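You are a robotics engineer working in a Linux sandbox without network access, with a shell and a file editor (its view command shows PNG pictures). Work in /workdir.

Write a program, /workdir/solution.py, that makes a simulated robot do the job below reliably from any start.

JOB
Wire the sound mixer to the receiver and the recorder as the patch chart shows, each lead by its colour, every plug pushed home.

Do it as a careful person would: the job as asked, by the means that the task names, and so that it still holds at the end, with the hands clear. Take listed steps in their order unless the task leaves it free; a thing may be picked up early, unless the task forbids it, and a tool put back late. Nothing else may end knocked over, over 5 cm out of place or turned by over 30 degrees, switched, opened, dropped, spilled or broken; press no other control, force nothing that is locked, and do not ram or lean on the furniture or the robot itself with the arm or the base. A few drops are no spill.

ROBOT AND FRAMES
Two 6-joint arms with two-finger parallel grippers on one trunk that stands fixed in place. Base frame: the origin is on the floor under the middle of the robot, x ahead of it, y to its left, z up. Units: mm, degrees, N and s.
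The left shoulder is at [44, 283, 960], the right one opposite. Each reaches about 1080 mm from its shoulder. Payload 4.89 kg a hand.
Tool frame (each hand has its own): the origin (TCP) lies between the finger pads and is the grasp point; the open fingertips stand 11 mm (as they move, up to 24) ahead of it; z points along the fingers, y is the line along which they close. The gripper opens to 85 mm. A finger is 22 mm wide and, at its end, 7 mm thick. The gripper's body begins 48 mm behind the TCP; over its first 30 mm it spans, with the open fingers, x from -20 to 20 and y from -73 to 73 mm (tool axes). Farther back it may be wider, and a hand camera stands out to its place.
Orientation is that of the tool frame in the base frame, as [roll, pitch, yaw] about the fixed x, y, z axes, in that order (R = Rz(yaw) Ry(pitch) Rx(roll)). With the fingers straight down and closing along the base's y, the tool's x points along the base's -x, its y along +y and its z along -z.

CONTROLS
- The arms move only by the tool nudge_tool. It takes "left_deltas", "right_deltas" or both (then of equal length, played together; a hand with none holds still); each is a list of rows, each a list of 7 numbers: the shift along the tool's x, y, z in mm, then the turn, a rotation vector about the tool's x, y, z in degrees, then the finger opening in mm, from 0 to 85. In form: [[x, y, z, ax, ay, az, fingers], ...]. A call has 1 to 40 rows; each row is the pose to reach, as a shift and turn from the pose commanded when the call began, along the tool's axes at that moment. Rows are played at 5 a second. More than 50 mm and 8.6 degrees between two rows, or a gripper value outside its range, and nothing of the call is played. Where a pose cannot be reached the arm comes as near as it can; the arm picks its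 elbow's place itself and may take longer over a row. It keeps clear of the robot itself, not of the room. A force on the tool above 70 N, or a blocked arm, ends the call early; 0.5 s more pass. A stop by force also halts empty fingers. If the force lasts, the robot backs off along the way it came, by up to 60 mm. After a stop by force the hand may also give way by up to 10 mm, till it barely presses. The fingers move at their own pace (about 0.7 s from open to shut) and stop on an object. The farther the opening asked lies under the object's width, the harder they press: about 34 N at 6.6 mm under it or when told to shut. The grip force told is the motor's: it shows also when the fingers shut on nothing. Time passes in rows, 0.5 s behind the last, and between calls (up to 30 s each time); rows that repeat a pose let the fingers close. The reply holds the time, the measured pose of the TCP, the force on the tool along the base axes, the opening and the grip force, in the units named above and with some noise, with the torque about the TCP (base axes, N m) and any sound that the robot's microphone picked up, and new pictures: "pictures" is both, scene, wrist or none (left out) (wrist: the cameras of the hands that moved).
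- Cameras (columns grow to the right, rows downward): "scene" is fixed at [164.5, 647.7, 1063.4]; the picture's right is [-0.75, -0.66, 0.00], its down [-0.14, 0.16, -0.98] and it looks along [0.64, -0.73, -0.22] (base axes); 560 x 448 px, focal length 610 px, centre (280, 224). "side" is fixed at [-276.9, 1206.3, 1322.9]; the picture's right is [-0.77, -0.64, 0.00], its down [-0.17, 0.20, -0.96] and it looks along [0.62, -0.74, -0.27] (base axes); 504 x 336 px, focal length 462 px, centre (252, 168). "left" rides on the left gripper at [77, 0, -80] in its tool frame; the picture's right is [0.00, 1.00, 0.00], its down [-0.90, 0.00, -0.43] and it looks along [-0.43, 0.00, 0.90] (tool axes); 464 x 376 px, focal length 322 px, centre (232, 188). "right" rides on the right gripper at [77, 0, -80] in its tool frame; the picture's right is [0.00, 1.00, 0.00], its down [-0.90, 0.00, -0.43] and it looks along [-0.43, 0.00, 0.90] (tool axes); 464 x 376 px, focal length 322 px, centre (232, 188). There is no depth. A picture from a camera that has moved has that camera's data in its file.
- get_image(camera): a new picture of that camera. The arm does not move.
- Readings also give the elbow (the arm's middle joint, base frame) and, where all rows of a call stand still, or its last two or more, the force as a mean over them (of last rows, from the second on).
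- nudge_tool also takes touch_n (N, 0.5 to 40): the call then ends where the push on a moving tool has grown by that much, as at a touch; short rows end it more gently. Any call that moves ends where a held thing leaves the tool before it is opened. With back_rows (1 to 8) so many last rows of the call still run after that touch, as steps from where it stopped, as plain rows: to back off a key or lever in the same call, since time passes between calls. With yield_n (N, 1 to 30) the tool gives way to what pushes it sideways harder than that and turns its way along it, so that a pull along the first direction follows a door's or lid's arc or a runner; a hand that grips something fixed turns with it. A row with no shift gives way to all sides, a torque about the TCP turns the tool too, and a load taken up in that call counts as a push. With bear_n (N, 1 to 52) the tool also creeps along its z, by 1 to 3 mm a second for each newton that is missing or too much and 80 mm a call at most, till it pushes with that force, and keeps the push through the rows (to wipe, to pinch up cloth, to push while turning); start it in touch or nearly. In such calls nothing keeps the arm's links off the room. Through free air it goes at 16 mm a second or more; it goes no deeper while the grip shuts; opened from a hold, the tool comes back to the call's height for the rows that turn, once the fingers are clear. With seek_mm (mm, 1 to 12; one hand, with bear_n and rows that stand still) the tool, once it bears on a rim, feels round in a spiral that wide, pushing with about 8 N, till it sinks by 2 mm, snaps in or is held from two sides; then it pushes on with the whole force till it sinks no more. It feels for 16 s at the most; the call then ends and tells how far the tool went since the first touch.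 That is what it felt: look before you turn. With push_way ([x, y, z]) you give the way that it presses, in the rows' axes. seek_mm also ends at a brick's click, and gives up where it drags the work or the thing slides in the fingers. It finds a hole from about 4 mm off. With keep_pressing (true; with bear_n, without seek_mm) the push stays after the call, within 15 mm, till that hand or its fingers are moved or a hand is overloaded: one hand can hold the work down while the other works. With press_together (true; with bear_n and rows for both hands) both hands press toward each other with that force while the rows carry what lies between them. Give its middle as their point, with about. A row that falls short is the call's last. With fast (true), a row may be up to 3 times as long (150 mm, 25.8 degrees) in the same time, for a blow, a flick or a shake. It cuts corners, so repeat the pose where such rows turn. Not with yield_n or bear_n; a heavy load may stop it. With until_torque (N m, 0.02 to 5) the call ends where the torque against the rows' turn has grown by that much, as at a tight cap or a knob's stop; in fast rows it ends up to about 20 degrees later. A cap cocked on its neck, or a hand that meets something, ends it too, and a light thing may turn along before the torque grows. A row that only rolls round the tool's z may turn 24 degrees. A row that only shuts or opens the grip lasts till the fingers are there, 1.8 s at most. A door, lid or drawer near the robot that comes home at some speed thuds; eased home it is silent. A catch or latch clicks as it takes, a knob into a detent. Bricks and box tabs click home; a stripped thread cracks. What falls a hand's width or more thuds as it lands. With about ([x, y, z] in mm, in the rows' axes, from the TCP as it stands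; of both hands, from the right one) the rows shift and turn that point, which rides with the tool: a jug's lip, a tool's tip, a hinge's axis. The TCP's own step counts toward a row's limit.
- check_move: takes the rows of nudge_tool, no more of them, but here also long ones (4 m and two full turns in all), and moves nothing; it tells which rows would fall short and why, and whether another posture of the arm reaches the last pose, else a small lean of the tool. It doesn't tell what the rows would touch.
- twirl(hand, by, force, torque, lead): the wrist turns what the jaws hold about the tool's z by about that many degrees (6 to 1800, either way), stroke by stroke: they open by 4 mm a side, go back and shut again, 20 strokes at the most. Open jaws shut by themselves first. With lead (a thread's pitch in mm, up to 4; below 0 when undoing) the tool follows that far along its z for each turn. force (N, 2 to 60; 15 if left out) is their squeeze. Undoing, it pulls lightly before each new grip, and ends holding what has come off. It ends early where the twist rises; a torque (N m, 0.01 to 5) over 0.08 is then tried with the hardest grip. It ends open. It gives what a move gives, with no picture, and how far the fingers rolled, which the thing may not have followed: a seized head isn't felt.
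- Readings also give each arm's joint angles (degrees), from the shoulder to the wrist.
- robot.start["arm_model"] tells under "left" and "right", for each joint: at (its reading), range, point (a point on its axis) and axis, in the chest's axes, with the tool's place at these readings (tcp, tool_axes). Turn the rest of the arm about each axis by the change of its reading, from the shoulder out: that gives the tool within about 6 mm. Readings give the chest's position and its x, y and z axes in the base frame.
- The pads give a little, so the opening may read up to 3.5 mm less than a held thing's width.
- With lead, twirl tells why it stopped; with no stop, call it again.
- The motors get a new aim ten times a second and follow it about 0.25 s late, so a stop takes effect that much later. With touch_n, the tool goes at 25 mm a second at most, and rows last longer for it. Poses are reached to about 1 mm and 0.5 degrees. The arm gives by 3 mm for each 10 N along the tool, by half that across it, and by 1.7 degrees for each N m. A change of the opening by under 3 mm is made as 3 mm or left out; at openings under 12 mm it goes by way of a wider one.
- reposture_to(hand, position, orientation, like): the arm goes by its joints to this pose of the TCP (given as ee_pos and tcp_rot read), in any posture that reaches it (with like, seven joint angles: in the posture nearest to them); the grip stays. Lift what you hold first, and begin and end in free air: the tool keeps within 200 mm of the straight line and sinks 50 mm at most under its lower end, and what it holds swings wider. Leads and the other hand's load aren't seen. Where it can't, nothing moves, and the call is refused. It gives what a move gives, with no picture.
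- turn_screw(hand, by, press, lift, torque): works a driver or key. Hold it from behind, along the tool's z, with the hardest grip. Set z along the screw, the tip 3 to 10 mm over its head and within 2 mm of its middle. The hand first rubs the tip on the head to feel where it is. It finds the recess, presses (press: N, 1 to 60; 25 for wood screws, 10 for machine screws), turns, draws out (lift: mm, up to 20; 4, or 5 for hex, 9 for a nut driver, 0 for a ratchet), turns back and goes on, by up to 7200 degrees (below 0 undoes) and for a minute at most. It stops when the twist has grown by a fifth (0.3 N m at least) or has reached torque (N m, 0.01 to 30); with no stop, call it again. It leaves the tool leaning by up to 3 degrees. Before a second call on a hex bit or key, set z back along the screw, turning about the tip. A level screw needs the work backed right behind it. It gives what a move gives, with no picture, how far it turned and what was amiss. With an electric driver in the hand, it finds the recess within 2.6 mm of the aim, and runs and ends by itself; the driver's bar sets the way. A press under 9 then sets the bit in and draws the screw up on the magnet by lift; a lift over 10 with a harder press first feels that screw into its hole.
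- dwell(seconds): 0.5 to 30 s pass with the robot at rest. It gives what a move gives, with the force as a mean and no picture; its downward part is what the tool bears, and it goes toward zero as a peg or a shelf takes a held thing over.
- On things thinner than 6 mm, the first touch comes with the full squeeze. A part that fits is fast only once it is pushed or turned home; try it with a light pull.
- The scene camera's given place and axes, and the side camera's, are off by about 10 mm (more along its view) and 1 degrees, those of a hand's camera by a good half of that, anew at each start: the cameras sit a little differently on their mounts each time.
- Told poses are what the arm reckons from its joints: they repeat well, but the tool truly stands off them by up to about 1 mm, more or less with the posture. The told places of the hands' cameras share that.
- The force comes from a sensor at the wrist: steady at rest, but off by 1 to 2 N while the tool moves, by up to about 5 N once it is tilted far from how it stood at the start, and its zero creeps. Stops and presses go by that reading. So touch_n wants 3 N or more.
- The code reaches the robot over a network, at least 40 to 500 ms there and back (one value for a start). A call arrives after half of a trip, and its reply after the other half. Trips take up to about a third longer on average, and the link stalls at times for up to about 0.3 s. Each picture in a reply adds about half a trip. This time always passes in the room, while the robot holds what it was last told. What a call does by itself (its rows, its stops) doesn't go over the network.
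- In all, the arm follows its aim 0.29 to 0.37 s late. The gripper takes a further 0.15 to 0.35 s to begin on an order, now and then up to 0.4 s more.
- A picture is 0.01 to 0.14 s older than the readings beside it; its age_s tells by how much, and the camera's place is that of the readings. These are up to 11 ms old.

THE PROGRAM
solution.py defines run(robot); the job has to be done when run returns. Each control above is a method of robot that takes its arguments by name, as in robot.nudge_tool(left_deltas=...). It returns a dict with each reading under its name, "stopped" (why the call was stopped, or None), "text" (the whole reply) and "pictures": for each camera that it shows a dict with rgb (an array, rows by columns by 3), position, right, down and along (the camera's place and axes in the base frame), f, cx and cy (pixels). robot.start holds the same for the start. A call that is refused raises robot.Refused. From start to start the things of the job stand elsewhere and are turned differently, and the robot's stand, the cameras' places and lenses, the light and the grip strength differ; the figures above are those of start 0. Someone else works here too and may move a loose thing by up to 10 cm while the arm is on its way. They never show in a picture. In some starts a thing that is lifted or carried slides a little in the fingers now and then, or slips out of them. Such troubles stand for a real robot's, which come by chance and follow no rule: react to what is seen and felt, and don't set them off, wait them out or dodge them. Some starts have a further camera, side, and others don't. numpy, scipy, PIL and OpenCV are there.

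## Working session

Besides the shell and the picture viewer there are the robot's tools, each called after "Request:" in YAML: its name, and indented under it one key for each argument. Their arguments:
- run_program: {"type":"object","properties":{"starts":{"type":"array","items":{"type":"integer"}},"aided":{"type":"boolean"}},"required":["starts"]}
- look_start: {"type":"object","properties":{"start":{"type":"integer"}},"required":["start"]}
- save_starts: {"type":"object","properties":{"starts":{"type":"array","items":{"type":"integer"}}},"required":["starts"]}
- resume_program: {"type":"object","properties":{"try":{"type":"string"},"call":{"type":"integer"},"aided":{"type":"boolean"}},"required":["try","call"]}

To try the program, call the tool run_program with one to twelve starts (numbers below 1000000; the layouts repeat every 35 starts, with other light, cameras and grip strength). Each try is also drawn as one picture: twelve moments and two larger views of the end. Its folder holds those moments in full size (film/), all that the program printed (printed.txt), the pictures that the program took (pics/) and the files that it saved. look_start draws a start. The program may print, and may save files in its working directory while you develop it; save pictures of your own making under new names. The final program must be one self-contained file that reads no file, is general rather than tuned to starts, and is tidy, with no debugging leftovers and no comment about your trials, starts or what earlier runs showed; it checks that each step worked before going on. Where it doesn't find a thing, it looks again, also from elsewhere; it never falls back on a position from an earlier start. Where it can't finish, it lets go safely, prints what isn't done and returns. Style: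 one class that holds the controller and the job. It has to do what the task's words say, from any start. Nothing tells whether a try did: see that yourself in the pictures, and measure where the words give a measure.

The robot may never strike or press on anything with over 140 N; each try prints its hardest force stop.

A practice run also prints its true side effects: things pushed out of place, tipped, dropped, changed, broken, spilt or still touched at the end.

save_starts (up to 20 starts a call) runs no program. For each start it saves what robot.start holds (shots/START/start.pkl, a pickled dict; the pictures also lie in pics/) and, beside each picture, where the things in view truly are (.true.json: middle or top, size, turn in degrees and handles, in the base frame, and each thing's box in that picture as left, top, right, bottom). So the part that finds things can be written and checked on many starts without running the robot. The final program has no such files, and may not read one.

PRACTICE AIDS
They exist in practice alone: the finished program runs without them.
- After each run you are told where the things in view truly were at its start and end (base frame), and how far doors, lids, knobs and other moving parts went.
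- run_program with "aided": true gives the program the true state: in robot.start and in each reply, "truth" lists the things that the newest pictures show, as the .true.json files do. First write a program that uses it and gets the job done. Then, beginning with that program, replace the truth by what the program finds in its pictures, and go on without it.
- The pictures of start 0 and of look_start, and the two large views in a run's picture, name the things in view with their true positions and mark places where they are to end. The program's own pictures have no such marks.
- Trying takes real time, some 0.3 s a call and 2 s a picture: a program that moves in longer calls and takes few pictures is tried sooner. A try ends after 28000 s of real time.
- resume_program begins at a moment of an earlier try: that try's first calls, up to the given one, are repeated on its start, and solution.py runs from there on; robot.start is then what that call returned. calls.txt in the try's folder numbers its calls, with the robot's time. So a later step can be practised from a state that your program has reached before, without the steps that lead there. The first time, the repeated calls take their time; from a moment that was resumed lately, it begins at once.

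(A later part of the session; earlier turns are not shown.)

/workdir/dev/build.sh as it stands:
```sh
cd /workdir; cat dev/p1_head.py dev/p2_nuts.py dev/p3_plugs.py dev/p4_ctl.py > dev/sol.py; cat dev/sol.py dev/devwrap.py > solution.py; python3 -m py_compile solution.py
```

```bash
cd /workdir && sed -n 1,420p dev/p4_ctl.py
```

```text
# ---------------------------------------------------------------------------- the robot

def hand_spheres(opening):
    """Spheres [x, y, z, radius] in the tool frame that stand for the fingers, the hand and its camera."""
    gap = opening / 2
    finger = [(8, gap + 3.5, 21, 3.5), (8, gap + 4.5, 11, 4.5), (7, gap + 6, 1, 6), (7, gap + 8, -12, 7),
              (7, gap + 25.5, -27, 7), (7, gap * 0.75 + 33.5, -37, 7), (7, gap * 0.5 + 41.5, -48, 7),
              (7, 58, -68, 8), (13, gap + 8, -27, 7), (13, 13, -55, 7)]
    spheres = [(sx * x, sy * y, z, r) for x, y, z, r in finger for sx in (-1, 1) for sy in (-1, 1)]
    spheres += [(0, 0, -100, 40), (0, 0, -160, 45), (0, 0, -242, 70), (-48, 0, -108, 26), (83, 0, -92, 24)]
    return np.array(spheres, float)


class GiveUp(Exception):
    """The job cannot be carried further."""


class Patcher:
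    """Finds the boxes and the plugs with the hand cameras and puts in one plug after another."""

    GRIP_OPENING = 22.0
    TRAVEL_HEIGHT = 125.0

    def __init__(self, robot):
        self.robot = robot
        self.state = dict(robot.start)
        self.opening = {hand: min(85.0, robot.start[hand + '_grip_width']) for hand in HANDS}
        self.arms = {hand: self.arm_geometry(robot.start['arm_model'][hand]) for hand in HANDS}
        self.parked = dict.fromkeys(HANDS, False)
        self.mount = {hand: np.zeros(6) for hand in HANDS}
        self.table = dict.fromkeys(HANDS, USUAL_TABLE_Z)
        self.calibrated = set()
        self.bench_yaw = 0.0
        self.boxes = {}
        self.labels = {}
        self.colour_of = {socket: colour for colour, sockets in CHART.items() for socket in sockets}
        self.filled = set()
        self.loose = {}
        self.failures = dict.fromkeys(self.colour_of, 0)

    def note(self, *words):
        pass

    # ------------------------------------------------------------------------ reach and room

    def arm_geometry(self, model):
        """The few lengths that decide what an arm reaches."""
        points = np.array(model['point']) + self.state['chest position']
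        across, tool = np.array(model['axis'][1]), np.array(model['tool_axes'][2])
        tcp = np.array(model['tcp']) + self.state['chest position']
        wrist = tcp - tool * ((tcp - points[5]) @ tool)
        links = np.diff(points[[1, 3, 4]], axis=0)
        return SimpleNamespace(
            base=points[0], aside=(wrist - points[0]) @ across, tool=np.linalg.norm(tcp - wrist),
            wrist=np.linalg.norm(wrist - points[5]),
            length=np.linalg.norm(links - np.outer(links @ across, across), axis=1).sum())

    def spare_reach(self, hand, pose):
        """By how many mm the arm could stretch farther at this pose; negative where it cannot take it."""
        arm, axes = self.arms[hand], tool_axes(pose[3:])
        out = pose[:3] - arm.tool * axes[:, 2] - arm.base
        radius = np.linalg.norm(out[:2])
        if radius < 330:
            return -1.0
        ahead = bearing(out) - np.degrees(np.arcsin(arm.aside / radius))
        across = heading(ahead + 90.0)
        wrist_axis = unit(np.cross(axes[:, 2], across))
        if axes[:, 0] @ wrist_axis > np.cos(np.radians(20)):
            return -1.0
        return arm.length - 10 - np.linalg.norm(out - arm.aside * across - arm.wrist * wrist_axis)

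    def in_box_frame(self, name, points):
        """Points as [depth behind the box's front, left of its middle, height over the table]."""
        place = self.boxes[name]
        frame = np.stack([heading(place[2]), heading(place[2] + 90.0), UP], -1)
        return (points - [*place[:2], self.table_z()]) @ frame

    def box_distance(self, points):
        """How far points are from the nearest box or knob."""
        distance = np.full(points.shape[:-1], np.inf)
        for name in self.boxes:
            local = self.in_box_frame(name, points)
            outside = np.abs(local - [BOX_DEPTH / 2, 0, 0]) - [BOX_DEPTH / 2, BOX_WIDTH[name] / 2, BOX_HEIGHT]
            distance = np.minimum(distance, np.linalg.norm(np.maximum(outside, 0), axis=-1))
            for left in SOCKETS[name].values():
                outside = np.stack([np.hypot(local[..., 0] - KNOB_DEPTH, local[..., 1] - left) - KNOB_RADIUS,
                                    local[..., 2] - KNOB_HEIGHT], -1)
                distance = np.minimum(distance, np.linalg.norm(np.maximum(outside, 0), axis=-1))
        return distance

    def clearance(self, pose, opening, but=None):
        """The hand's least distance from the boxes, the plugs in them (but one), the chart and the table."""
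        spheres = hand_spheres(opening)
        centres = pose[:3] + spheres[:, :3] @ tool_axes(pose[3:]).T
        distance = self.box_distance(centres)
        for name, label in self.filled - {but}:
            local = self.in_box_frame(name, centres) - [0, SOCKETS[name][label], SOCKET_HEIGHT]
            local[:, 0] -= np.clip(local[:, 0], -40, 0)
            distance = np.minimum(distance, np.linalg.norm(local, axis=1) - BARREL_RADIUS)
        if 'mixer' in self.boxes:
            distance = np.minimum(distance, BOX_DEPTH + 15 - self.in_box_frame('mixer', centres)[:, 0])
        distance[-5:] = np.minimum(distance[-5:], centres[-5:, 2] - self.table_z() - 15)
        return float(np.min(distance - spheres[:, 3]))

    def table_z(self, hand=None):
        """The table's height as this hand's arm reckons it."""
        if hand in self.calibrated:
            return self.table[hand]
        return float(np.mean([self.table[hand] for hand in self.calibrated or HANDS]))

    def bench_point(self, ahead, left, height=0.0):
        """A point measured from the middle of the mixer's front, on the table."""
        return (np.array([*self.boxes['mixer'][:2], self.table_z() + height])
                + ahead * heading(self.bench_yaw) + left * heading(self.bench_yaw + 90.0))

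    def mouth(self, socket, hand=None):
        """A socket's place: [x, y, z, yaw]."""
        name, label = socket
        place = self.boxes[name]
        point = np.array([*place[:2], self.table_z(hand) + SOCKET_HEIGHT]) + SOCKETS[name][label] * heading(place[2] + 90.0)
        return np.r_[point, place[2]]

    # ------------------------------------------------------------------------ moving

    def pose(self, hand):
        turn = Rotation.from_euler('xyz', self.state[hand + '_tcp_rot'], degrees=True)
        yaw, roll, pitch = turn.as_euler('ZXY', degrees=True)
        return np.r_[self.state[hand + '_ee_pos'], yaw, roll, wrap(180.0 - pitch)]

    def play(self, hand, rows, **options):
        reply = self.robot.nudge_tool(**{hand + '_deltas': [[float(v) for v in row] for row in rows]}, **options)
        self.state.update(reply)
        return reply

    def move(self, hand, goal, step=40.0, **options):
        """Goes straight to a pose. True unless a touch or a force stopped the hand on its way."""
        self.parked[hand] = False
        while True:
            start = self.pose(hand)
            ahead = bearing(start[:3] - self.arms[hand].base)
            change = np.asarray(goal, float) - start
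            change[3] = wrap(goal[3] - ahead) - wrap(start[3] - ahead)
            count = int(np.ceil(max(np.linalg.norm(change[:3]) / step, np.abs(change[3:]).sum() / 8.0, 1)))
            axes = tool_axes(start[3:])
            played = min(count, 40 if np.abs(change[3:]).sum() < 160 else 18)
            poses = start + np.outer(np.arange(1, played + 1) / count, change)
            rows = [[*((pose[:3] - start[:3]) @ axes),
                     *Rotation.from_matrix(axes.T @ tool_axes(pose[3:])).as_rotvec(degrees=True),
                     self.opening[hand]] for pose in poses]
            if self.play(hand, rows, **options)['stopped']:
                return False
            if played == count:
                return True
            if np.abs(self.pose(hand)[:3] - poses[-1, :3]).max() > 20:
                return False

    def shift(self, hand, by, **options):
        return self.move(hand, self.pose(hand) + np.r_[by, 0, 0, 0], **options)

    def set_fingers(self, hand, opening):
        """Opens or shuts the fingers and tells how wide they stand."""
        self.opening[hand] = opening
        return self.play(hand, [[0, 0, 0, 0, 0, 0, opening]] * 3)[hand + '_grip_width']

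    def travel(self, hand, goal):
        """Goes to a pose by a way above the boxes, with the other hand put aside. True if it got there."""
        for other in set(HANDS) - {hand}:
            self.park(other)
        return self.fly(hand, goal)

    def fly(self, hand, goal):
        level = self.table_z() + self.TRAVEL_HEIGHT
        start = self.pose(hand)
        if start[2] < level - 10:
            self.shift(hand, (level - start[2]) * UP)
        if goal[2] < level - 10:
            self.move(hand, np.r_[goal[:2], level, goal[3:]])
            self.move(hand, goal, touch_n=8)
        else:
            self.move(hand, goal)
        return np.linalg.norm(self.pose(hand)[:3] - goal[:3]) < 6

    def park(self, hand):
        if not self.parked[hand]:
            base = self.arms[hand].base
            outward = 20.0 * np.sign(base[1])
            self.fly(hand, np.r_[base[:2] + 450 * heading(outward)[:2], self.table_z() + 310, outward, 0, 0])
            self.parked[hand] = True

    # ------------------------------------------------------------------------ looking

    def picture(self, hand):
        reply = self.play(hand, [[0, 0, 0, 0, 0, 0, self.opening[hand]]], pictures='wrist')
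        return reply['pictures'][hand]

    def view(self, hand):
        return make_view(self.picture(hand), self.mount[hand])

    def viewpoint(self, target, distance, angles, hands=HANDS, aim=20.0):
        """A hand and a pose, as near to these angles as reach allows, with the target aim degrees off the fingers."""
        ray = np.array([-np.sin(np.radians(aim)), 0.0, np.cos(np.radians(aim))])
        best, least = None, np.inf
        for change in VIEW_CHANGES:
            effort = np.abs(change) @ [0.4, 1.0, 0.8]
            if effort >= least:
                break
            turned = np.add(angles, change)
            pose = np.r_[target - tool_axes(turned) @ (CAMERA_AT + distance * ray), turned]
            for hand in hands:
                spare = self.spare_reach(hand, pose)
                cost = effort + 10 * (1 - ramp(spare, 0, 250)) + 8 * (hand not in self.calibrated) + 3 * self.parked[hand]
                if (spare > 0 and cost < least and pose[2] > self.table_z() + 80 and turned[2] < 55
                        and self.clearance(pose, self.opening[hand]) > 12):
                    best, least = (hand, pose), cost
        return best

    def look(self, target, distance, angles, hands=HANDS, aim=20.0):
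        """The hand that looked at the target and its view; None for both where no hand can."""
        choice = self.viewpoint(target, distance, angles, hands, aim)
        if choice is None:
            return None, None
        hand, pose = choice
        self.calibrate(hand)
        self.travel(hand, pose)
        return hand, self.view(hand)

    def find_boxes(self):
        """Finds the three boxes by their rows of sockets, beginning from where the leads lie."""
        stretches = [lead_stretch(make_view(picture), USUAL_TABLE_Z + 3)
                     for picture in self.robot.start['pictures'].values()]
        guesses = [(middle + 110 * heading(yaw), yaw) for middle, yaw, length in
                   sorted(stretches, key=lambda stretch: -stretch[2]) if length > 150][:2]
        guesses += [(820 * heading(yaw), yaw) for yaw in (0.0, 35.0, -35.0)]
        for hand in HANDS:
            self.opening[hand] = self.GRIP_OPENING
        for point, yaw in guesses:
            if self.search_box('mixer', point, yaw, (-70, 70, -210, 210)):
                break
        else:
            raise GiveUp('the mixer was not found')
        self.bench_yaw = self.boxes['mixer'][2]
        for name, side in (('receiver', 1), ('recorder', -1)):
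            point = self.bench_point(0, side * (BOX_WIDTH['mixer'] / 2 + BOX_WIDTH[name] / 2 + 30))
            if not self.search_box(name, point, self.bench_yaw, side * np.array([0, 60, -60, 180, -490])):
                raise GiveUp(f'the {name} was not found')
        self.bench_yaw = float(np.median([place[2] for place in self.boxes.values()]))

    def search_box(self, name, point, yaw, offsets):
        """Looks along the row of boxes until this one's sockets show, and learns its lettering."""
        for distance in (330, 260):
            for offset in offsets:
                z = self.table_z() + SOCKET_HEIGHT
                target = np.r_[point[:2], z] + offset * heading(yaw + 90.0)
                choice = self.viewpoint(target, distance, (yaw, 0, 35))
                if choice is None:
                    continue
                self.travel(*choice)
                view = self.view(choice[0])
                match = match_row(find_nuts(view, yaw, z), name, yaw)
                if match:
                    self.boxes[name] = match[0]
                    self.labels[name] = sample(view, ink(view), label_band(name, match[0][None], z)[0])
                    return True
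        return False

    def calibrate(self, hand):
        """Finds how the hand's camera sits on its mount, and the table's height, from views of the sockets."""
        for _ in range(3):
            if hand in self.calibrated:
                return
            sightings = []
            side = np.sign(self.arms[hand].base[1])
            targets = [self.bench_point(0, side * left, SOCKET_HEIGHT) for left in (170, 0, -170)]
            target = min(targets, key=lambda point: np.linalg.norm(point - self.arms[hand].base))
            for distance, yaw, roll, tilt in ((340, 0, 0, 30), (250, 30, 0, 30), (220, 0, 20, 35), (220, 0, 0, 10),
                                              (220, 0, -20, 35), (250, -30, 0, 30), (280, 0, 0, 45)):
                choice = self.viewpoint(target, distance, (self.bench_yaw + yaw, roll, tilt), [hand])
                if choice and self.travel(*choice):
                    sightings += self.sight_sockets(self.picture(hand), hand)
            self.fit_mount(hand, sightings)
        if hand not in self.calibrated:
            raise GiveUp(f'the {hand} camera could not be calibrated')

    def sight_sockets(self, picture, hand):
        """(picture, box, socket's index, pixel) for each known socket whose nut shows."""
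        view, z = make_view(picture, self.mount[hand]), self.table_z() + SOCKET_HEIGHT
        nuts = find_nuts(view, self.bench_yaw, z)
        sightings = []
        for name, place in self.boxes.items():
            for index, point in enumerate(socket_points(name, place, z)):
                near = [nut for nut in nuts if np.linalg.norm(nut.point - point) < 18 and nut.quality > 0.76]
                if near:
                    sightings.append((picture, name, index, max(near, key=lambda nut: nut.quality).pixel))
        return sightings

    def fit_mount(self, hand, sightings):
        names = sorted({name for _, name, _, _ in sightings})
        if len(sightings) < 12:
            return

        def errors(values):
            places = dict(zip(names, values[7:].reshape(-1, 3)))
            views = {id(picture): picture for picture, _, _, _ in sightings}
            views = {key: make_view(picture, values[:6]) for key, picture in views.items()}
            seen = [project(views[id(picture)], socket_points(name, places[name], values[6])[index]) - pixel
                    for picture, name, index, pixel in sightings]
            return np.r_[np.ravel(seen) / 0.4, (values - guess) / doubt]

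        guess = np.r_[np.zeros(6), self.table_z() + SOCKET_HEIGHT, np.ravel([self.boxes[name] for name in names])]
        doubt = np.r_[4, 4, 8, 0.7, 0.7, 0.7, 20, [30, 30, 3] * len(names)]
        fit = least_squares(errors, least_squares(errors, guess, loss='soft_l1').x, loss='cauchy', f_scale=2)
        misses = 0.4 * np.hypot(*fit.fun[:2 * len(sightings)].reshape(-1, 2).T)
        self.note('calibration', hand, len(sightings), fit.x, np.percentile(misses, [50, 80, 100]))
        self.boxes.update(zip(names, fit.x[7:].reshape(-1, 3)))
        if np.percentile(misses, 80) < 1.5:
            self.mount[hand], self.table[hand] = fit.x[:6], fit.x[6] - SOCKET_HEIGHT
            self.calibrated.add(hand)

    def learn_labels(self):
        """Takes each box's lettering afresh with a calibrated camera, to follow the box by later."""
        for name in self.boxes:
            for distance, roll in ((260, 0), (300, 10), (300, -10), (350, 0)):
                middle = np.r_[self.boxes[name][:2], self.table_z() + SOCKET_HEIGHT]
                hand, view = self.look(middle, distance, (self.boxes[name][2], roll, 40), aim=15)
                if view is None:
                    continue
                z = self.table_z(hand) + SOCKET_HEIGHT
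                match = match_row(find_nuts(view, self.bench_yaw, z), name, self.bench_yaw)
                if match:
                    def errors(place):
                        points = socket_points(name, place, z)
                        return np.ravel([project(view, points[index]) - nut.pixel for index, nut in match[1].items()])

                    self.boxes[name] = least_squares(errors, match[0]).x
                    self.labels[name] = sample(view, ink(view), label_band(name, self.boxes[name][None], z)[0])
                    self.note('label', name, self.boxes[name])
                    break
            else:
                raise GiveUp(f'the {name} could not be seen well')

    def follow_box(self, name, hand, view):
        """Takes the box's present place from its lettering. True if it was found."""
        for reach in (16, 120):
            place, quality = locate_box(view, name, self.labels[name], self.boxes[name],
                                        self.table_z(hand) + SOCKET_HEIGHT, reach)
            self.note('box', name, place, round(quality, 2))
            if quality > 0.5:
                self.boxes[name] = place
                return True
        return False

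    def spot_plugs(self, hand, view, colours):
        """The loose plugs of these colours in a view, on the table or on a box, and the view's maps."""
        table = self.table_z(hand)

        def unplugged(points):
            free = np.ones(len(points), bool)
            for socket in self.filled:
                mouth = self.mouth(socket)
                for out in (12, 30):
                    pixel = project(view, mouth[:3] - out * heading(mouth[3]))
                    free &= np.linalg.norm(points - on_level(view, pixel, points[:1, 2].sum()), axis=1) > 13
            return free

        def on_table(points):
            up_the_ray = points + (view.eye - points) * (BOX_HEIGHT - 15) / (view.eye[2] - table)
            local = (points - self.bench_point(0, 0)) @ np.stack([heading(self.bench_yaw), heading(self.bench_yaw + 90)], -1)
            return (unplugged(points) & (self.box_distance(points) > 0) & (self.box_distance(up_the_ray) > 0)
                    & (local[:, 0] < BOX_DEPTH) & (local[:, 0] > -330) & (np.abs(local[:, 1]) < 700))

        def on_box(points):
            return self.box_distance(points - 15 * UP) <= 0

        plugs, layers = find_plugs(view, table + BARREL_RADIUS, colours, on_table)
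        raised, _ = find_plugs(view, table + BOX_HEIGHT + BARREL_RADIUS + 1, [c for c in colours if c != 'white'], on_box)
        plugs += [plug for plug in raised if plug.quality > 0.45]
        self.note('spotted', [(plug.colour, plug.place.round(1).tolist(), round(plug.quality, 2)) for plug in plugs])
        return [plug for plug in plugs if plug.quality > (0.55 if plug.colour == 'white' else 0.42)], layers

    def survey(self, wanted):
        """Looks over the table, from ever more places, until the plugs for these sockets have been seen."""
        colours = sorted({self.colour_of[socket] for socket in wanted})
        known = [self.loose[socket].place[:3] for socket in wanted if socket in self.loose]
        lefts = [(point - self.bench_point(0, 0)) @ heading(self.bench_yaw + 90.0) for point in known]
        spots = [(-115, left, 330, 0, 0) for left in sorted((290, 0, -290), key=lambda left: min(
            [abs(left - other) for other in lefts] + [1000]))]
        spots += [(-60, left, 260, yaw, 0) for left, yaw in ((150, 30), (-150, -30), (-430, -30), (430, 30))]
        spots += [(-150, left, 330, 0, tilt) for left, tilt in ((300, 30), (0, 30), (-300, 30), (560, 0), (-560, 0))]
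        seen = []
        for ahead, left, distance, yaw, tilt in spots:
            hand, view = self.look(self.bench_point(ahead, left), distance, (self.bench_yaw + yaw, 0, tilt - 10), aim=17)
            if view is None:
                continue
            plugs, layers = self.spot_plugs(hand, view, colours)
            for plug in plugs:
                plug.clutter = float(clutter(view, layers, plug.place, [0.0], 9, 19)[0])
            seen = sorted(seen + plugs, key=lambda plug: -plug.quality)
            seen = [plug for index, plug in enumerate(seen) if not any(
                other.colour == plug.colour and np.linalg.norm(other.place[:2] - plug.place[:2]) < 45
                for other in seen[:index])]
            found = self.assign(seen)
            if all(socket in found for socket in wanted):
                break
        for socket in wanted:
            self.loose.pop(socket, None)
        self.loose.update(self.assign(seen))

    def assign(self, plugs):
        """{socket: plug}: of a lead's two loose plugs, the one farther left goes to the socket farther left."""
        left = heading(self.bench_yaw + 90.0)
        found = {}
        for colour, sockets in CHART.items():
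            free = sorted((s for s in sockets if s not in self.filled), key=lambda s: self.mouth(s)[:3] @ left)
            ends = sorted([plug for plug in plugs if plug.colour == colour][:len(free)],
                          key=lambda plug: plug.place[:3] @ left)
            if len(ends) == len(free):
                found.update(zip(free, ends))
            elif ends:
```

```bash
cd /workdir && sed -n 420,640p dev/p4_ctl.py; cat dev/devwrap.py; cat dev/sheet.py; nproc; free -g
```

```text
            elif ends:
                last = [s for s in free if s in self.loose and np.linalg.norm(self.loose[s].place[:2] - ends[0].place[:2]) < 130]
                found[last[0] if last else free[int(heading(ends[0].place[3]) @ left > 0)]] = ends[0]
        return found

    # ------------------------------------------------------------------------ picking up

    def grip_pose(self, place, roll, tilt, height=0.3, along=-1.0):
        """The pose at which the shut fingers hold a plug, their lowest corner so high over what it lies on."""
        axes = tool_axes((place[3], roll, tilt))
        corner = 11 * abs(axes[2, 0]) + (BARREL_RADIUS + 7.5) * abs(axes[2, 1])
        bite = (BARREL_RADIUS - height - corner) / -axes[2, 2]
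        point = place[:3] + along * heading(place[3])
        return np.r_[point + (bite - FINGERTIP) * axes[:, 2], place[3], roll, tilt], bite

    def socket_roll(self, hand, socket, tilt):
        """The least roll with which this hand, so tilted, reaches a socket; None if there is none."""
        mouth = self.mouth(socket)
        for roll in (0, 8, -8, 16, -16, 24, -24, 30, -30):
            axes = tool_axes((mouth[3], roll, tilt))
            pose = np.r_[mouth[:3] - 16 * heading(mouth[3]) - 20 * axes[:, 2], mouth[3], roll, tilt]
            farther = pose + np.r_[18 * heading(mouth[3]) + 15 * UP, 0, 0, 0]
            if self.spare_reach(hand, farther) > 0 and self.clearance(pose, 16, socket) > 0:
                return roll
        return None

    def plan_grip(self, place, socket):
        """The best hand, roll and tilt to take a lying plug with, and whether that grip can put it in."""
        best = None
        for hand in HANDS:
            for tilt in (0, 10, 20, 30, 40):
                socket_roll = self.socket_roll(hand, socket, tilt)
                for roll in (0, 5, -5, 10, -10, 14, -14, 17, -17, 20, -20):
                    pose, bite = self.grip_pose(place, roll, tilt)
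                    depth = bite + 11 * np.tan(np.radians(tilt))
                    spare = min(self.spare_reach(hand, pose), self.spare_reach(hand, pose + np.r_[40 * UP, 0, 0, 0]))
                    if spare < 0 or depth < 1.4:
                        continue
                    room = self.clearance(pose, self.GRIP_OPENING)
                    if room < 1:
                        continue
                    cost = (100 * (socket_roll is None) + 0.3 * abs(socket_roll or 0) + 0.5 * tilt + abs(roll)
                            + 0.02 * tilt * abs(roll) + 12 * (1 - ramp(room, 1, 6)) + 6 * (1 - ramp(spare, 0, 150)))
                    if best is None or cost < best.cost:
                        best = SimpleNamespace(hand=hand, roll=roll, tilt=tilt, cost=cost, direct=socket_roll is not None)
        return best

    def close_up(self, socket, hand):
        """Looks straight down on the plug for this socket. It gives the plug, the view and its maps."""
        plug = self.loose[socket]
        for distance in (175, 280):
            _, view = self.look(plug.place[:3], distance, (plug.place[3], 0, -12), [hand], aim=14)
            if view is None:
                continue
            plugs, layers = self.spot_plugs(hand, view, [plug.colour])
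            plugs = [other for other in plugs if np.linalg.norm(other.place[:2] - plug.place[:2]) < 120]
            if plugs:
                return plugs[0], view, layers
        return None, None, None

    def pick(self, socket):
        """Takes the plug for this socket off the table. It gives the hold, or None."""
        grip = self.plan_grip(self.loose[socket].place, socket)
        for _ in range(3):
            if grip is None:
                return None
            hand, before = grip.hand, self.loose[socket].place
            plug, view, layers = self.close_up(socket, hand)
            if plug is None:
                del self.loose[socket]
                return None
            self.loose[socket].place = plug.place
            grip = self.plan_grip(plug.place, socket)
            if grip and grip.hand == hand and np.linalg.norm(plug.place[:2] - before[:2]) < 25:
                break
        else:
            return None
        place, way = plug.place, heading(plug.place[3])
        entries = np.array([0.0, -12, -20, -28, 14, 24, 32])
        crossing = clutter(view, layers, place, entries, 8.5, 11)
        under = clutter(view, layers, place, entries, 11, 19)
        self.note('pick', socket, place, grip, crossing.round(), under.round())
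        entry = 0.0
        if crossing[0] + under[0] > 25:
            entry = entries[np.argmin(crossing + under + 15 * (entries != 0) + 10 * (entries > 0))]
        pose, _ = self.grip_pose(place, grip.roll, grip.tilt)
        fingers = tool_axes(pose[3:])[:, 2]
        down = pose + np.r_[entry * way, 0, 0, 0]
        if self.clearance(down, self.GRIP_OPENING) < 1:
            down = pose
        self.opening[hand] = self.GRIP_OPENING
        self.travel(hand, down - np.r_[75 * fingers, 0, 0, 0])
        if self.move(hand, down - np.r_[9 * fingers, 0, 0, 0], touch_n=5):
            self.move(hand, down + np.r_[3 * fingers, 0, 0, 0], step=1.5, touch_n=3.5)
        landed = self.pose(hand)
        rise = landed[2] - pose[2]
        self.note('landed', rise)
        self.move(hand, pose + np.r_[max(rise + 0.5 - 4.0 * abs(np.sin(np.radians(grip.roll))), -1) * UP, 0, 0, 0], step=10)
        width = self.set_fingers(hand, 0.0)
        at = self.pose(hand)
        if not 12.5 < width < 15.0:
            self.note('bad width', width)
            self.set_fingers(hand, self.GRIP_OPENING)
            self.shift(hand, -60 * fingers)
            return None
        middle = (place[:3] - at[:3]) @ tool_axes(at[3:])
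        hold = SimpleNamespace(hand=hand, colour=plug.colour, middle=middle * [1, 0, 1], tilt=at[5], direct=grip.direct)
        self.shift(hand, -25 * fingers - 12 * way)
        self.shift(hand, -30 * fingers - 15 * way + 20 * UP)
        return hold if self.check_hold(hold) else self.let_go(hand)

    def holding(self, hand):
        return 12.0 < self.state[hand + '_grip_width'] < 15.5

    def check_hold(self, hold):
        """Measures how the plug sits in the fingers."""
        view = self.view(hold.hand)
        self.note('hold', hold)
        return self.holding(hold.hand)

    def let_go(self, hand):
        self.set_fingers(hand, self.GRIP_OPENING)

    # ------------------------------------------------------------------------ plugging in

    def holding_pose(self, hold, point, yaw, roll, extra_tilt=0.0):
        """The pose that brings the held plug's middle to a point, level and pointing at this yaw."""
        angles = (yaw, roll, hold.tilt + extra_tilt)
        return np.r_[point - tool_axes(angles) @ hold.middle, angles]

    def insert(self, hold, socket):
        """Carries the held plug to its socket and pushes it home. True if it snapped in."""
        hand, name = hold.hand, socket[0]
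        mouth = self.mouth(socket, hand)
        roll = self.socket_roll(hand, socket, hold.tilt) or 0
        stand_off = mouth[:3] - 100 * heading(mouth[3]) + 50 * UP
        self.move(hand, self.holding_pose(hold, stand_off, mouth[3], roll / 2, max(0.0, 38 - hold.tilt)))
        view = self.view(hand)
        if not self.holding(hand):
            return False
        self.follow_box(name, hand, view)
        mouth = self.mouth(socket, hand)
        way = heading(mouth[3])

        def at(depth, lift=0.0):
            return self.holding_pose(hold, mouth[:3] + (depth - PIN_END) * way + lift * UP, mouth[3], roll)

        def depth():
            return (self.pose(hand)[:3] - at(0)[:3]) @ way

        self.move(hand, at(-25, 25))
        self.move(hand, at(-14), touch_n=8)
        self.move(hand, at(-7))
        self.check_hold(hold)
        self.note('aim', self.pose(hand) - at(-7))
        entered = self.move(hand, at(9), step=2, touch_n=8) or depth() > 5
        self.note('entered', entered, depth())
        snapped = False
        if not entered:
            self.move(hand, at(-2))
            push = (way @ tool_axes(self.pose(hand)[3:])).tolist()
            reply = self.play(hand, [[0, 0, 0, 0, 0, 0, 0]] * 5, bear_n=14, seek_mm=5, push_way=push)
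            self.note('seek', depth(), reply['text'][-400:])
            snapped = 'snap' in reply['text']
            entered = depth() > 5
        if entered and not snapped:
            self.shift(hand, (65 - depth()) * way, step=2, touch_n=22)
            snapped = 'snap' in self.state['text']
        self.note('pushed', snapped, depth())
        if not entered:
            self.move(hand, at(-25))
            return False
        self.filled.add(socket)
        self.loose.pop(socket, None)
        self.set_fingers(hand, self.GRIP_OPENING)
        self.shift(hand, -30 * tool_axes(self.pose(hand)[3:])[:, 2] - 3 * way)
        return True

    # ------------------------------------------------------------------------ the job

    def next_socket(self):
        """The socket to fill next: the mixer's first, and none whose cord would cover a waiting plug."""
        def cost(socket):
            mouth, plug = self.mouth(socket), self.loose[socket]
            total = 6 * self.failures[socket] + 3 * ramp(plug.clutter, 20, 150)
            total += 4 * (CHART[plug.colour][0] not in self.filled | {socket})
            for other, waiting in self.loose.items():
                ahead, left = (waiting.place[:3] - mouth[:3]) @ np.stack([heading(mouth[3]), heading(mouth[3] + 90)], -1)
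                if other != socket:
                    total += 5 * ramp(abs(left), 70, 25) * ramp(-ahead, 170, 70) + 0.3 * (other[0] == 'mixer' and socket[0] != 'mixer')
            return total + 0.004 * self.box_distance(plug.place[None, :3])[0]

        return min(self.loose, key=cost)

    def run(self):
        self.find_boxes()
        self.learn_labels()
        self.survey(list(self.colour_of))
        for _ in range(22):
            missing = [socket for socket in self.colour_of if socket not in self.filled]
            if not missing:
                break
            if not self.loose:
                self.survey(missing)
                if not self.loose:
                    break
            socket = self.next_socket()
            hold = self.pick(socket)
            if not (hold and self.insert(hold, socket)):
                self.failures[socket] += 1
                if hold:
                    self.let_go(hold.hand)
                self.survey([socket])
        for hand in HANDS:
            self.park(hand)


def run(robot):
    Patcher(robot).run()


import pickle as _pk, traceback as _tb, time as _time
np.set_printoptions(precision=1, suppress=True, linewidth=250, floatmode='maxprec')
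class Dev(Patcher):
    def __init__(self, robot):
        self.f = open('log.txt', 'w'); self.pics = []; self.calls = 0; self.t0 = _time.time()
        super().__init__(robot)
    def note(self, *w):
        print('#', *w, file=self.f, flush=True)
    def play(self, hand, rows, **o):
        r = super().play(hand, rows, **o); self.calls += 1
        import inspect
        who = '<'.join(f.function for f in inspect.stack(0)[1:5] if f.function not in ('move', 'play', 'picture', 'shift', 'fly', 'run'))
        extra = [l[:110] for l in r['text'].split('\n') if not l.startswith(('left_', 'right_', 'time', 'chest', 'left joints', 'right joints', 'stopped in', 'stops so far', 'picture')) and l.strip()]
        st = r['stopped'] and ('TOUCH' if 'as much as was asked' in r['stopped'] else 'STOP ' + r['stopped'][:150])
        tag = ''
        if o.get('pictures'):
            p = dict(r['pictures'][hand]); p['png'] = cv2.imencode('.png', p.pop('rgb'))[1]
            self.pics.append(dict(call=self.calls, who=who, hand=hand, pic=p, pose=self.pose(hand), width=r[hand + '_grip_width'], truth=r.get('truth'),
                                  mount=self.mount[hand].copy(), boxes={k: v.copy() for k, v in self.boxes.items()}, filled=set(self.filled), table=self.table_z(hand), hold=getattr(self, 'dev_hold', None)))
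            tag = f'PIC{len(self.pics) - 1}'
        print(self.calls, r['time'], hand[0], who, self.pose(hand), 'F', np.array(r[hand + '_wrist_force']), 'w', r[hand + '_grip_width'], st or '', tag, extra or '', file=self.f, flush=True)
        return r
    def check_hold(self, hold, *a, **k):
        self.dev_hold = dict(vars(hold))
        return super().check_hold(hold, *a, **k)
def run(robot):
    d = Dev(robot)
    try:
        d.run()
    except Exception:
        _tb.print_exc(file=d.f); print(_tb.format_exc()[-400:])
    finally:
        d.note('END filled', len(d.filled), 'failures', {k: v for k, v in d.failures.items() if v}, 'real', round(_time.time() - d.t0))
        _pk.dump(dict(pics=d.pics, labels=d.labels, mount=d.mount), open('pics.pkl', 'wb'))
import sys, cv2, numpy as np
def sheet(paths, out, cols=3, scale=1.0, labels=None):
    ims=[]
    for i,p in enumerate(paths):
        im=cv2.imread(p) if isinstance(p,str) else p.copy()
        im=cv2.resize(im,None,fx=scale,fy=scale,interpolation=cv2.INTER_CUBIC if scale>1 else cv2.INTER_AREA)
        lab=labels[i] if labels else (p.split('/')[-1] if isinstance(p,str) else str(i))
        cv2.putText(im,lab,(4,14),0,0.45,(0,255,255),1)
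        ims.append(im)
    H=max(i.shape[0] for i in ims); W=max(i.shape[1] for i in ims)
    ims=[cv2.copyMakeBorder(i,0,H-i.shape[0],0,W-i.shape[1],0) for i in ims]
    while len(ims)%cols: ims.append(np.zeros_like(ims[0]))
    cv2.imwrite(out,np.vstack([np.hstack(ims[i:i+cols]) for i in range(0,len(ims),cols)]))
if __name__=='__main__':
    sheet(sys.argv[4:],sys.argv[1],int(sys.argv[2]),float(sys.argv[3]))
2
               total        used        free      shared  buff/cache   available
Mem:               3           0           3           0           0           3
Swap:              0           0           0
```

View /workdir/start0/pics/000_scene.png

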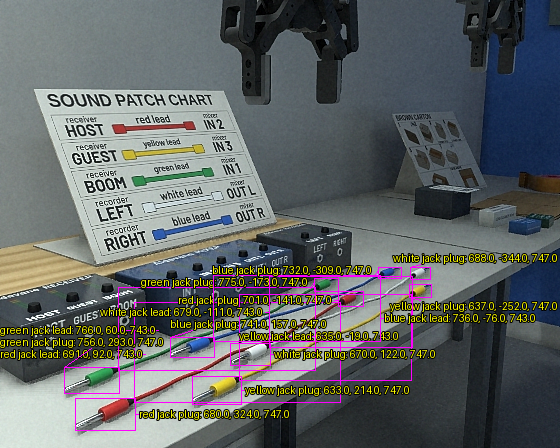

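```bash
cd /workdir && sh dev/build.sh && echo ok
```

```text
ok
```

Request:
run_program:
  starts: [0,2]
  aided: true

```text
start 0: the program ran to its end; ended at 614 s after 330 calls; force stops 0; side effects: none; picture: runs/007_start0/film.png
truly, at the start (base frame, mm): red jack lead middle [691.0, 92.0, 743.0]; red jack plug middle [680.0, 324.0, 747.0], turned 3.0 degrees; red jack plug middle [701.0, -141.0, 747.0], turned 3.0 degrees; yellow jack lead middle [635.0, -19.0, 743.0]; yellow jack plug middle [633.0, 214.0, 747.0], turned 1.0 degrees; yellow jack plug middle [637.0, -252.0, 747.0], turned 1.0 degrees; green jack lead middle [766.0, 60.0, 743.0]; green jack plug middle [756.0, 293.0, 747.0], turned 3.0 degrees; green jack plug middle [775.0, -173.0, 747.0], turned 3.0 degrees; white jack lead middle [679.0, -111.0, 743.0]; white jack plug middle [670.0, 122.0, 747.0], turned 3.0 degrees; white jack plug middle [688.0, -344.0, 747.0], turned 3.0 degrees; blue jack lead middle [736.0, -76.0, 743.0]; blue jack plug middle [741.0, 157.0, 747.0], turned -1.0 degrees; blue jack plug middle [732.0, -309.0, 747.0], turned -1.0 degrees
truly, at the end (base frame, mm): red jack lead middle [748.0, 116.0, 752.0]; red jack plug middle [803.0, 310.0, 766.0], turned 30.0 degrees; red jack plug middle [796.0, 63.0, 780.0], turned 100.0 degrees; yellow jack lead middle [699.0, 126.0, 762.0]; yellow jack plug middle [806.0, 260.0, 780.0], turned -33.0 degrees; yellow jack plug middle [799.0, 13.0, 780.0], turned -89.0 degrees; green jack lead middle [737.0, 90.0, 763.0]; green jack plug middle [806.0, 210.0, 780.0], turned -102.0 degrees; green jack plug middle [794.0, 113.0, 780.0], turned 94.0 degrees; white jack lead middle [702.0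, -86.0, 760.0]; white jack plug middle [802.0, -37.0, 780.0], turned 91.0 degrees; white jack plug middle [805.0, -198.0, 780.0], turned 90.0 degrees; blue jack lead middle [739.0, -102.0, 769.0]; blue jack plug middle [804.0, -86.0, 780.0], turned 93.0 degrees; blue jack plug middle [796.0, -258.0, 780.0], turned -92.0 degrees; battery box middle [680.0, -845.0, 754.0], turned -98.0 degrees

start 2: the program ran to its end; ended at 163 s after 86 calls; force stops 0; side effects: none; picture: runs/007_start2/film.png
truly, at the start (base frame, mm): red jack lead middle [700.0, 74.0, 744.0]; red jack plug middle [678.0, 306.0, 747.0], turned 6.0 degrees; red jack plug middle [740.0, -155.0, 747.0], turned -72.0 degrees; yellow jack lead middle [629.0, 70.0, 743.0]; yellow jack plug middle [625.0, 303.0, 747.0], turned 2.0 degrees; yellow jack plug middle [634.0, -163.0, 747.0], turned 2.0 degrees; green jack lead middle [763.0, 74.0, 743.0]; green jack plug middle [772.0, 307.0, 747.0], turned -2.0 degrees; green jack plug middle [755.0, -159.0, 747.0], turned 1.0 degrees; white jack lead middle [660.0, -31.0, 743.0]; white jack plug middle [669.0, 202.0, 747.0], turned -2.0 degrees; white jack plug middle [651.0, -264.0, 747.0], turned -2.0 degrees; blue jack lead middle [720.0, -51.0, 743.0]; blue jack plug middle [734.0, 181.0, 747.0], turned -3.0 degrees; blue jack plug middle [706.0, -284.0, 747.0], turned -1.0 degrees; microphone receiver middle [870.0, 260.0, 780.0], turned -90.0 degrees
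truly, at the end (base frame, mm): red jack lead middle [700.0, 74.0, 744.0]; red jack plug middle [678.0, 306.0, 747.0], turned 6.0 degrees; red jack plug middle [740.0, -155.0, 747.0], turned -72.0 degrees; yellow jack lead middle [629.0, 70.0, 743.0]; yellow jack plug middle [625.0, 303.0, 747.0], turned 2.0 degrees; yellow jack plug middle [634.0, -163.0, 747.0], turned 2.0 degrees; green jack lead middle [763.0, 74.0, 743.0]; green jack plug middle [772.0, 307.0, 747.0], turned -2.0 degrees; green jack plug middle [755.0, -159.0, 747.0], turned 1.0 degrees; white jack lead middle [660.0, -31.0, 743.0]; white jack plug middle [669.0, 202.0, 747.0], turned -2.0 degrees; white jack plug middle [651.0, -264.0, 747.0], turned -2.0 degrees; blue jack lead middle [720.0, -51.0, 743.0]; blue jack plug middle [734.0, 181.0, 747.0], turned -3.0 degrees; blue jack plug middle [706.0, -284.0, 747.0], turned -1.0 degrees; sound recorder middle [868.0, -237.0, 780.0], turned -89.0 degrees
Traceback (most recent call last):
  File "solution.py", line 1078, in run
    d.run()
    ~~~~~^^
  File "solution.py", line 1024, in run
    self.find_boxes()
    ~~~~~~~~~~~~~~~^^
  File "solution.py", line 651, in find_boxes
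    raise GiveUp('the mixer was not found')
<run_path>.GiveUp: the mixer was not found
```

View /workdir/runs/007_start0/film.png

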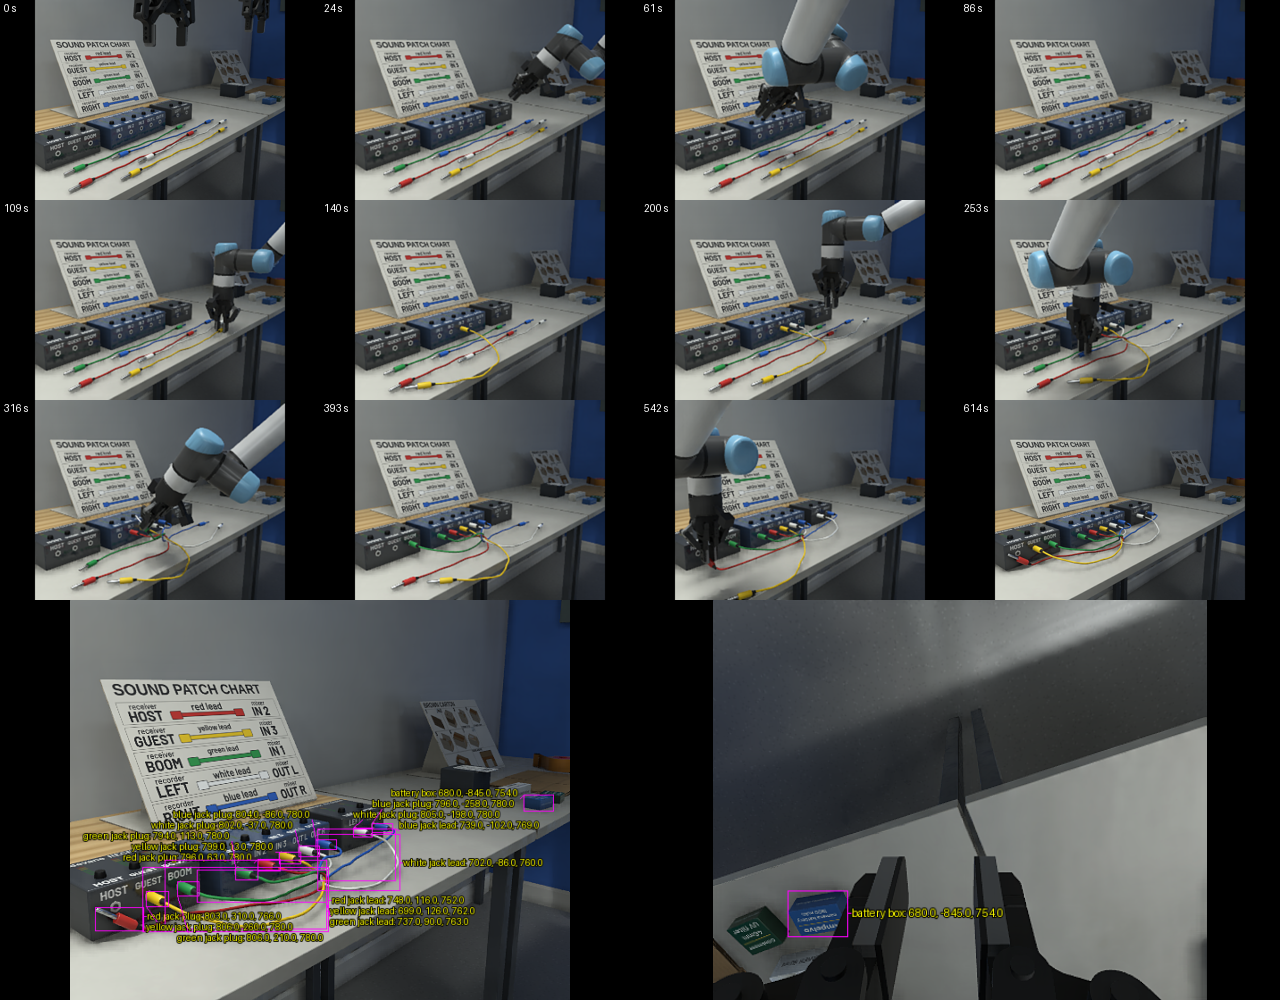

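```bash
cd /workdir && grep '^#' runs/007_start0/log.txt | cut -c1-260 | grep -v "^# hold" | head -120
```

```text
# calibration right 35 [   6.3   -2.1   12.4   -0.2    0.3    0.2  779.9  800.3   13.3    3.   811.  -230.7    0.2] [0.2 0.2 0.4]
# label mixer [800.8  13.5   2.9]
# label receiver [811.5 259.3   0.1]
# label recorder [ 811.2 -231.     0.2]
# calibration left 42 [  2.2  -1.5   4.8  -0.6  -0.5  -0.5 780.7 798.3  13.9   2.7 808.9 259.6  -0.1] [0.1 0.3 0.6]
# spotted [('yellow', [632.5, 202.4, 747.4, 90.5], 0.82), ('red', [679.5, 314.8, 747.4, 93.5], 0.78), ('blue', [739.9, 144.4, 747.4, 88.5], 0.77), ('green', [756.3, 282.2, 747.4, 90.5], 0.73), ('white', [670.2, 108.8, 747.4, 92.0], 0.71)]
# spotted [('blue', [739.9, 147.4, 747.4, 89.5], 0.81), ('red', [700.2, -132.3, 747.4, 272.0], 0.79), ('green', [774.9, -164.1, 747.4, 275.0], 0.73), ('white', [670.0, 113.0, 747.4, 92.5], 0.62), ('white', [791.4, -137.7, 747.4, 22.0], 0.37)]
# spotted [('yellow', [638.2, -242.1, 746.6, 270.5], 0.92), ('red', [701.1, -128.4, 746.6, 273.0], 0.84), ('green', [775.8, -161.9, 746.6, 273.0], 0.8), ('blue', [732.5, -299.9, 746.6, 269.0], 0.79), ('white', [689.0, -334.0, 746.6, 273.0], 0.66), ('white', [8
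# spotted [('yellow', [638.1, -243.0, 746.6, 270.0], 0.91)]
# pick ('mixer', 'IN 3') [ 638.1 -243.   746.6  270. ] namespace(hand='right', roll=0, tilt=0, cost=np.float64(0.0), direct=True) [2. 0. 0. 0. 2. 1. 0.] [0. 0. 0. 0. 0. 0. 0.]
# landed -0.12655397306195937
# box mixer [800.8  13.4   2.8] 0.8
# aim [-0.2  0.2  0.2  0.4  0.1  0. ]
# entered True 8.67891389828979
# pushed True 31.130632967036775
# spotted [('white', [667.5, 111.7, 747.4, 97.5], 0.63), ('white', [674.0, 191.7, 747.4, 134.0], 0.37), ('white', [715.8, 128.7, 747.4, 176.0], 0.36)]
# pick ('mixer', 'OUT L') [667.5 111.7 747.4  97.5] namespace(hand='left', roll=0, tilt=0, cost=np.float64(0.0), direct=True) [ 1. 10. 12. 13.  3.  3.  0.] [ 25.  65.  89. 109.  10.   1.   0.]
# landed -1.668552181160294
# box mixer [798.7  14.    2.5] 0.76
# aim [ 0.   0.2 -0.5  0.1 -0.2  0.3]
# entered True 8.745092071215497
# pushed True 34.020336967456686
# spotted [('red', [701.3, -132.3, 746.6, 271.0], 0.89)]
# pick ('mixer', 'IN 2') [ 701.3 -132.3  746.6  271. ] namespace(hand='right', roll=0, tilt=0, cost=np.float64(0.0), direct=True) [0. 0. 0. 0. 0. 0. 0.] [0. 0. 0. 0. 0. 0. 0.]
# landed -0.12655397306195937
# box mixer [802.9  12.2   3.7] 0.73
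# aim [-0.5 -0.1 -0.   0.3 -0.1  0.2]
# entered True 9.082593957256893
# pushed True 31.459089490194867
# spotted [('blue', [739.3, 147.1, 747.4, 87.0], 0.83)]
# pick ('mixer', 'OUT R') [739.3 147.1 747.4  87. ] namespace(hand='left', roll=-5, tilt=0, cost=np.float64(5.0), direct=True) [0. 0. 0. 0. 0. 0. 2.] [ 0.  0.  0.  1. 21. 47. 65.]
# landed -1.8140754219973587
# box mixer [802.1  13.2   3.6] 0.64
# aim [ 0.   0.3  0.6 -0.3 -0.   0.3]
# entered True 9.031368321470213
# pushed True 30.863726808004067
# spotted [('green', [775.8, -164.5, 746.6, 272.0], 0.86)]
# pick ('mixer', 'IN 1') [ 775.8 -164.5  746.6  272. ] namespace(hand='right', roll=17, tilt=0, cost=np.float64(17.0), direct=True) [0. 0. 0. 0. 0. 0. 0.] [0. 1. 1. 0. 0. 0. 0.]
# landed 0.27919272556971464
# box mixer [803.   12.6   4.2] 0.61
# aim [ 0.5 -0.7  0.2  0.   0.   0.3]
# entered True 9.002564939557097
# pushed True 35.42224768585184
# spotted []
# spotted [('green', [748.8, 245.3, 747.4, 102.5], 0.83)]
# spotted [('green', [748.6, 245.2, 747.4, 103.0], 0.83)]
# pick ('receiver', 'BOOM') [748.6 245.2 747.4 103. ] namespace(hand='left', roll=0, tilt=0, cost=np.float64(0.0), direct=True) [0. 0. 0. 0. 0. 0. 0.] [0. 0. 0. 0. 0. 0. 0.]
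# landed -1.668552181160294
# box receiver [808.9 259.8  -0.1] 0.68
# aim [ 0.4 -0.1 -0.3 -0.2  0.  -0.2]
# entered True 8.845627804223009
# pushed True 32.04603110988675
# spotted []
# spotted [('blue', [734.0, -256.6, 746.6, 261.5], 0.94)]
# spotted [('blue', [734.2, -257.9, 746.6, 261.0], 0.91)]
# pick ('recorder', 'RIGHT') [ 734.2 -257.9  746.6  261. ] namespace(hand='right', roll=0, tilt=0, cost=np.float64(0.0), direct=True) [0. 0. 0. 0. 0. 0. 0.] [0. 0. 0. 0. 0. 0. 0.]
# landed -0.22655397306186842
# box recorder [ 809.3 -231.2   -1.8] 0.61
# aim [-0.3  0.1  0.3 -0.   0.3  0. ]
# entered True 8.534273708377977
# pushed False 24.33911716211679
# spotted [('white', [721.4, -430.2, 746.6, 262.5], 0.53), ('white', [656.9, -436.0, 746.6, 281.0], 0.44)]
# spotted [('white', [667.1, -273.9, 746.6, 292.0], 0.83), ('white', [638.6, -457.7, 746.6, 223.0], 0.43), ('white', [732.6, -476.1, 746.6, 259.5], 0.38)]
# spotted [('white', [667.2, -274.9, 746.6, 290.5], 0.85), ('white', [729.0, -355.1, 746.6, 284.0], 0.58), ('white', [639.9, -370.3, 746.6, 207.5], 0.35)]
# pick ('recorder', 'LEFT') [ 667.2 -274.9  746.6  290.5] namespace(hand='right', roll=0, tilt=0, cost=np.float64(0.0), direct=True) [0. 0. 0. 0. 0. 0. 0.] [0. 0. 0. 0. 0. 0. 0.]
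# landed -0.4265539730619139
# box recorder [ 810.  -230.1    1.1] 0.59
# aim [-0.2  0.6  0.2 -0.3  0.   0.1]
# entered True 9.423423139674645
# pushed True 33.332474241815724
# spotted []
# spotted [('red', [680.2, 281.6, 747.4, 82.0], 0.83)]
# spotted [('red', [680.6, 281.6, 747.4, 80.5], 0.82)]
# pick ('receiver', 'HOST') [680.6 281.6 747.4  80.5] namespace(hand='left', roll=0, tilt=0, cost=np.float64(0.0), direct=True) [0. 0. 0. 0. 0. 0. 0.] [0. 0. 0. 0. 0. 0. 0.]
# landed -1.7685521811603166
# box receiver [808.7 259.3   0.5] 0.65
# aim [ 0.2  0.1 -0.1 -0.2 -0.1  0.5]
# entered True 5.674732961644383
# pushed False 29.28205421606312
# spotted []
# spotted []
# spotted [('yellow', [601.3, 329.3, 747.4, 82.5], 0.78)]
# spotted [('yellow', [599.7, 329.3, 747.4, 84.0], 0.85)]
# pick ('receiver', 'GUEST') [599.7 329.3 747.4  84. ] namespace(hand='left', roll=0, tilt=0, cost=np.float64(0.0), direct=True) [ 0.  0.  0.  0.  1. 10. 16.] [0. 0. 2. 3. 0. 0. 0.]
# landed -1.7685521811603166
# box receiver [809.4 259.5   0.1] 0.66
# aim [-0.4 -0.1  0.4  0.2  0.   0.1]
# entered True 9.013802944455902
# pushed True 32.013597064450956
# END filled 10 failures {('receiver', 'GUEST'): 1} real 437
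```

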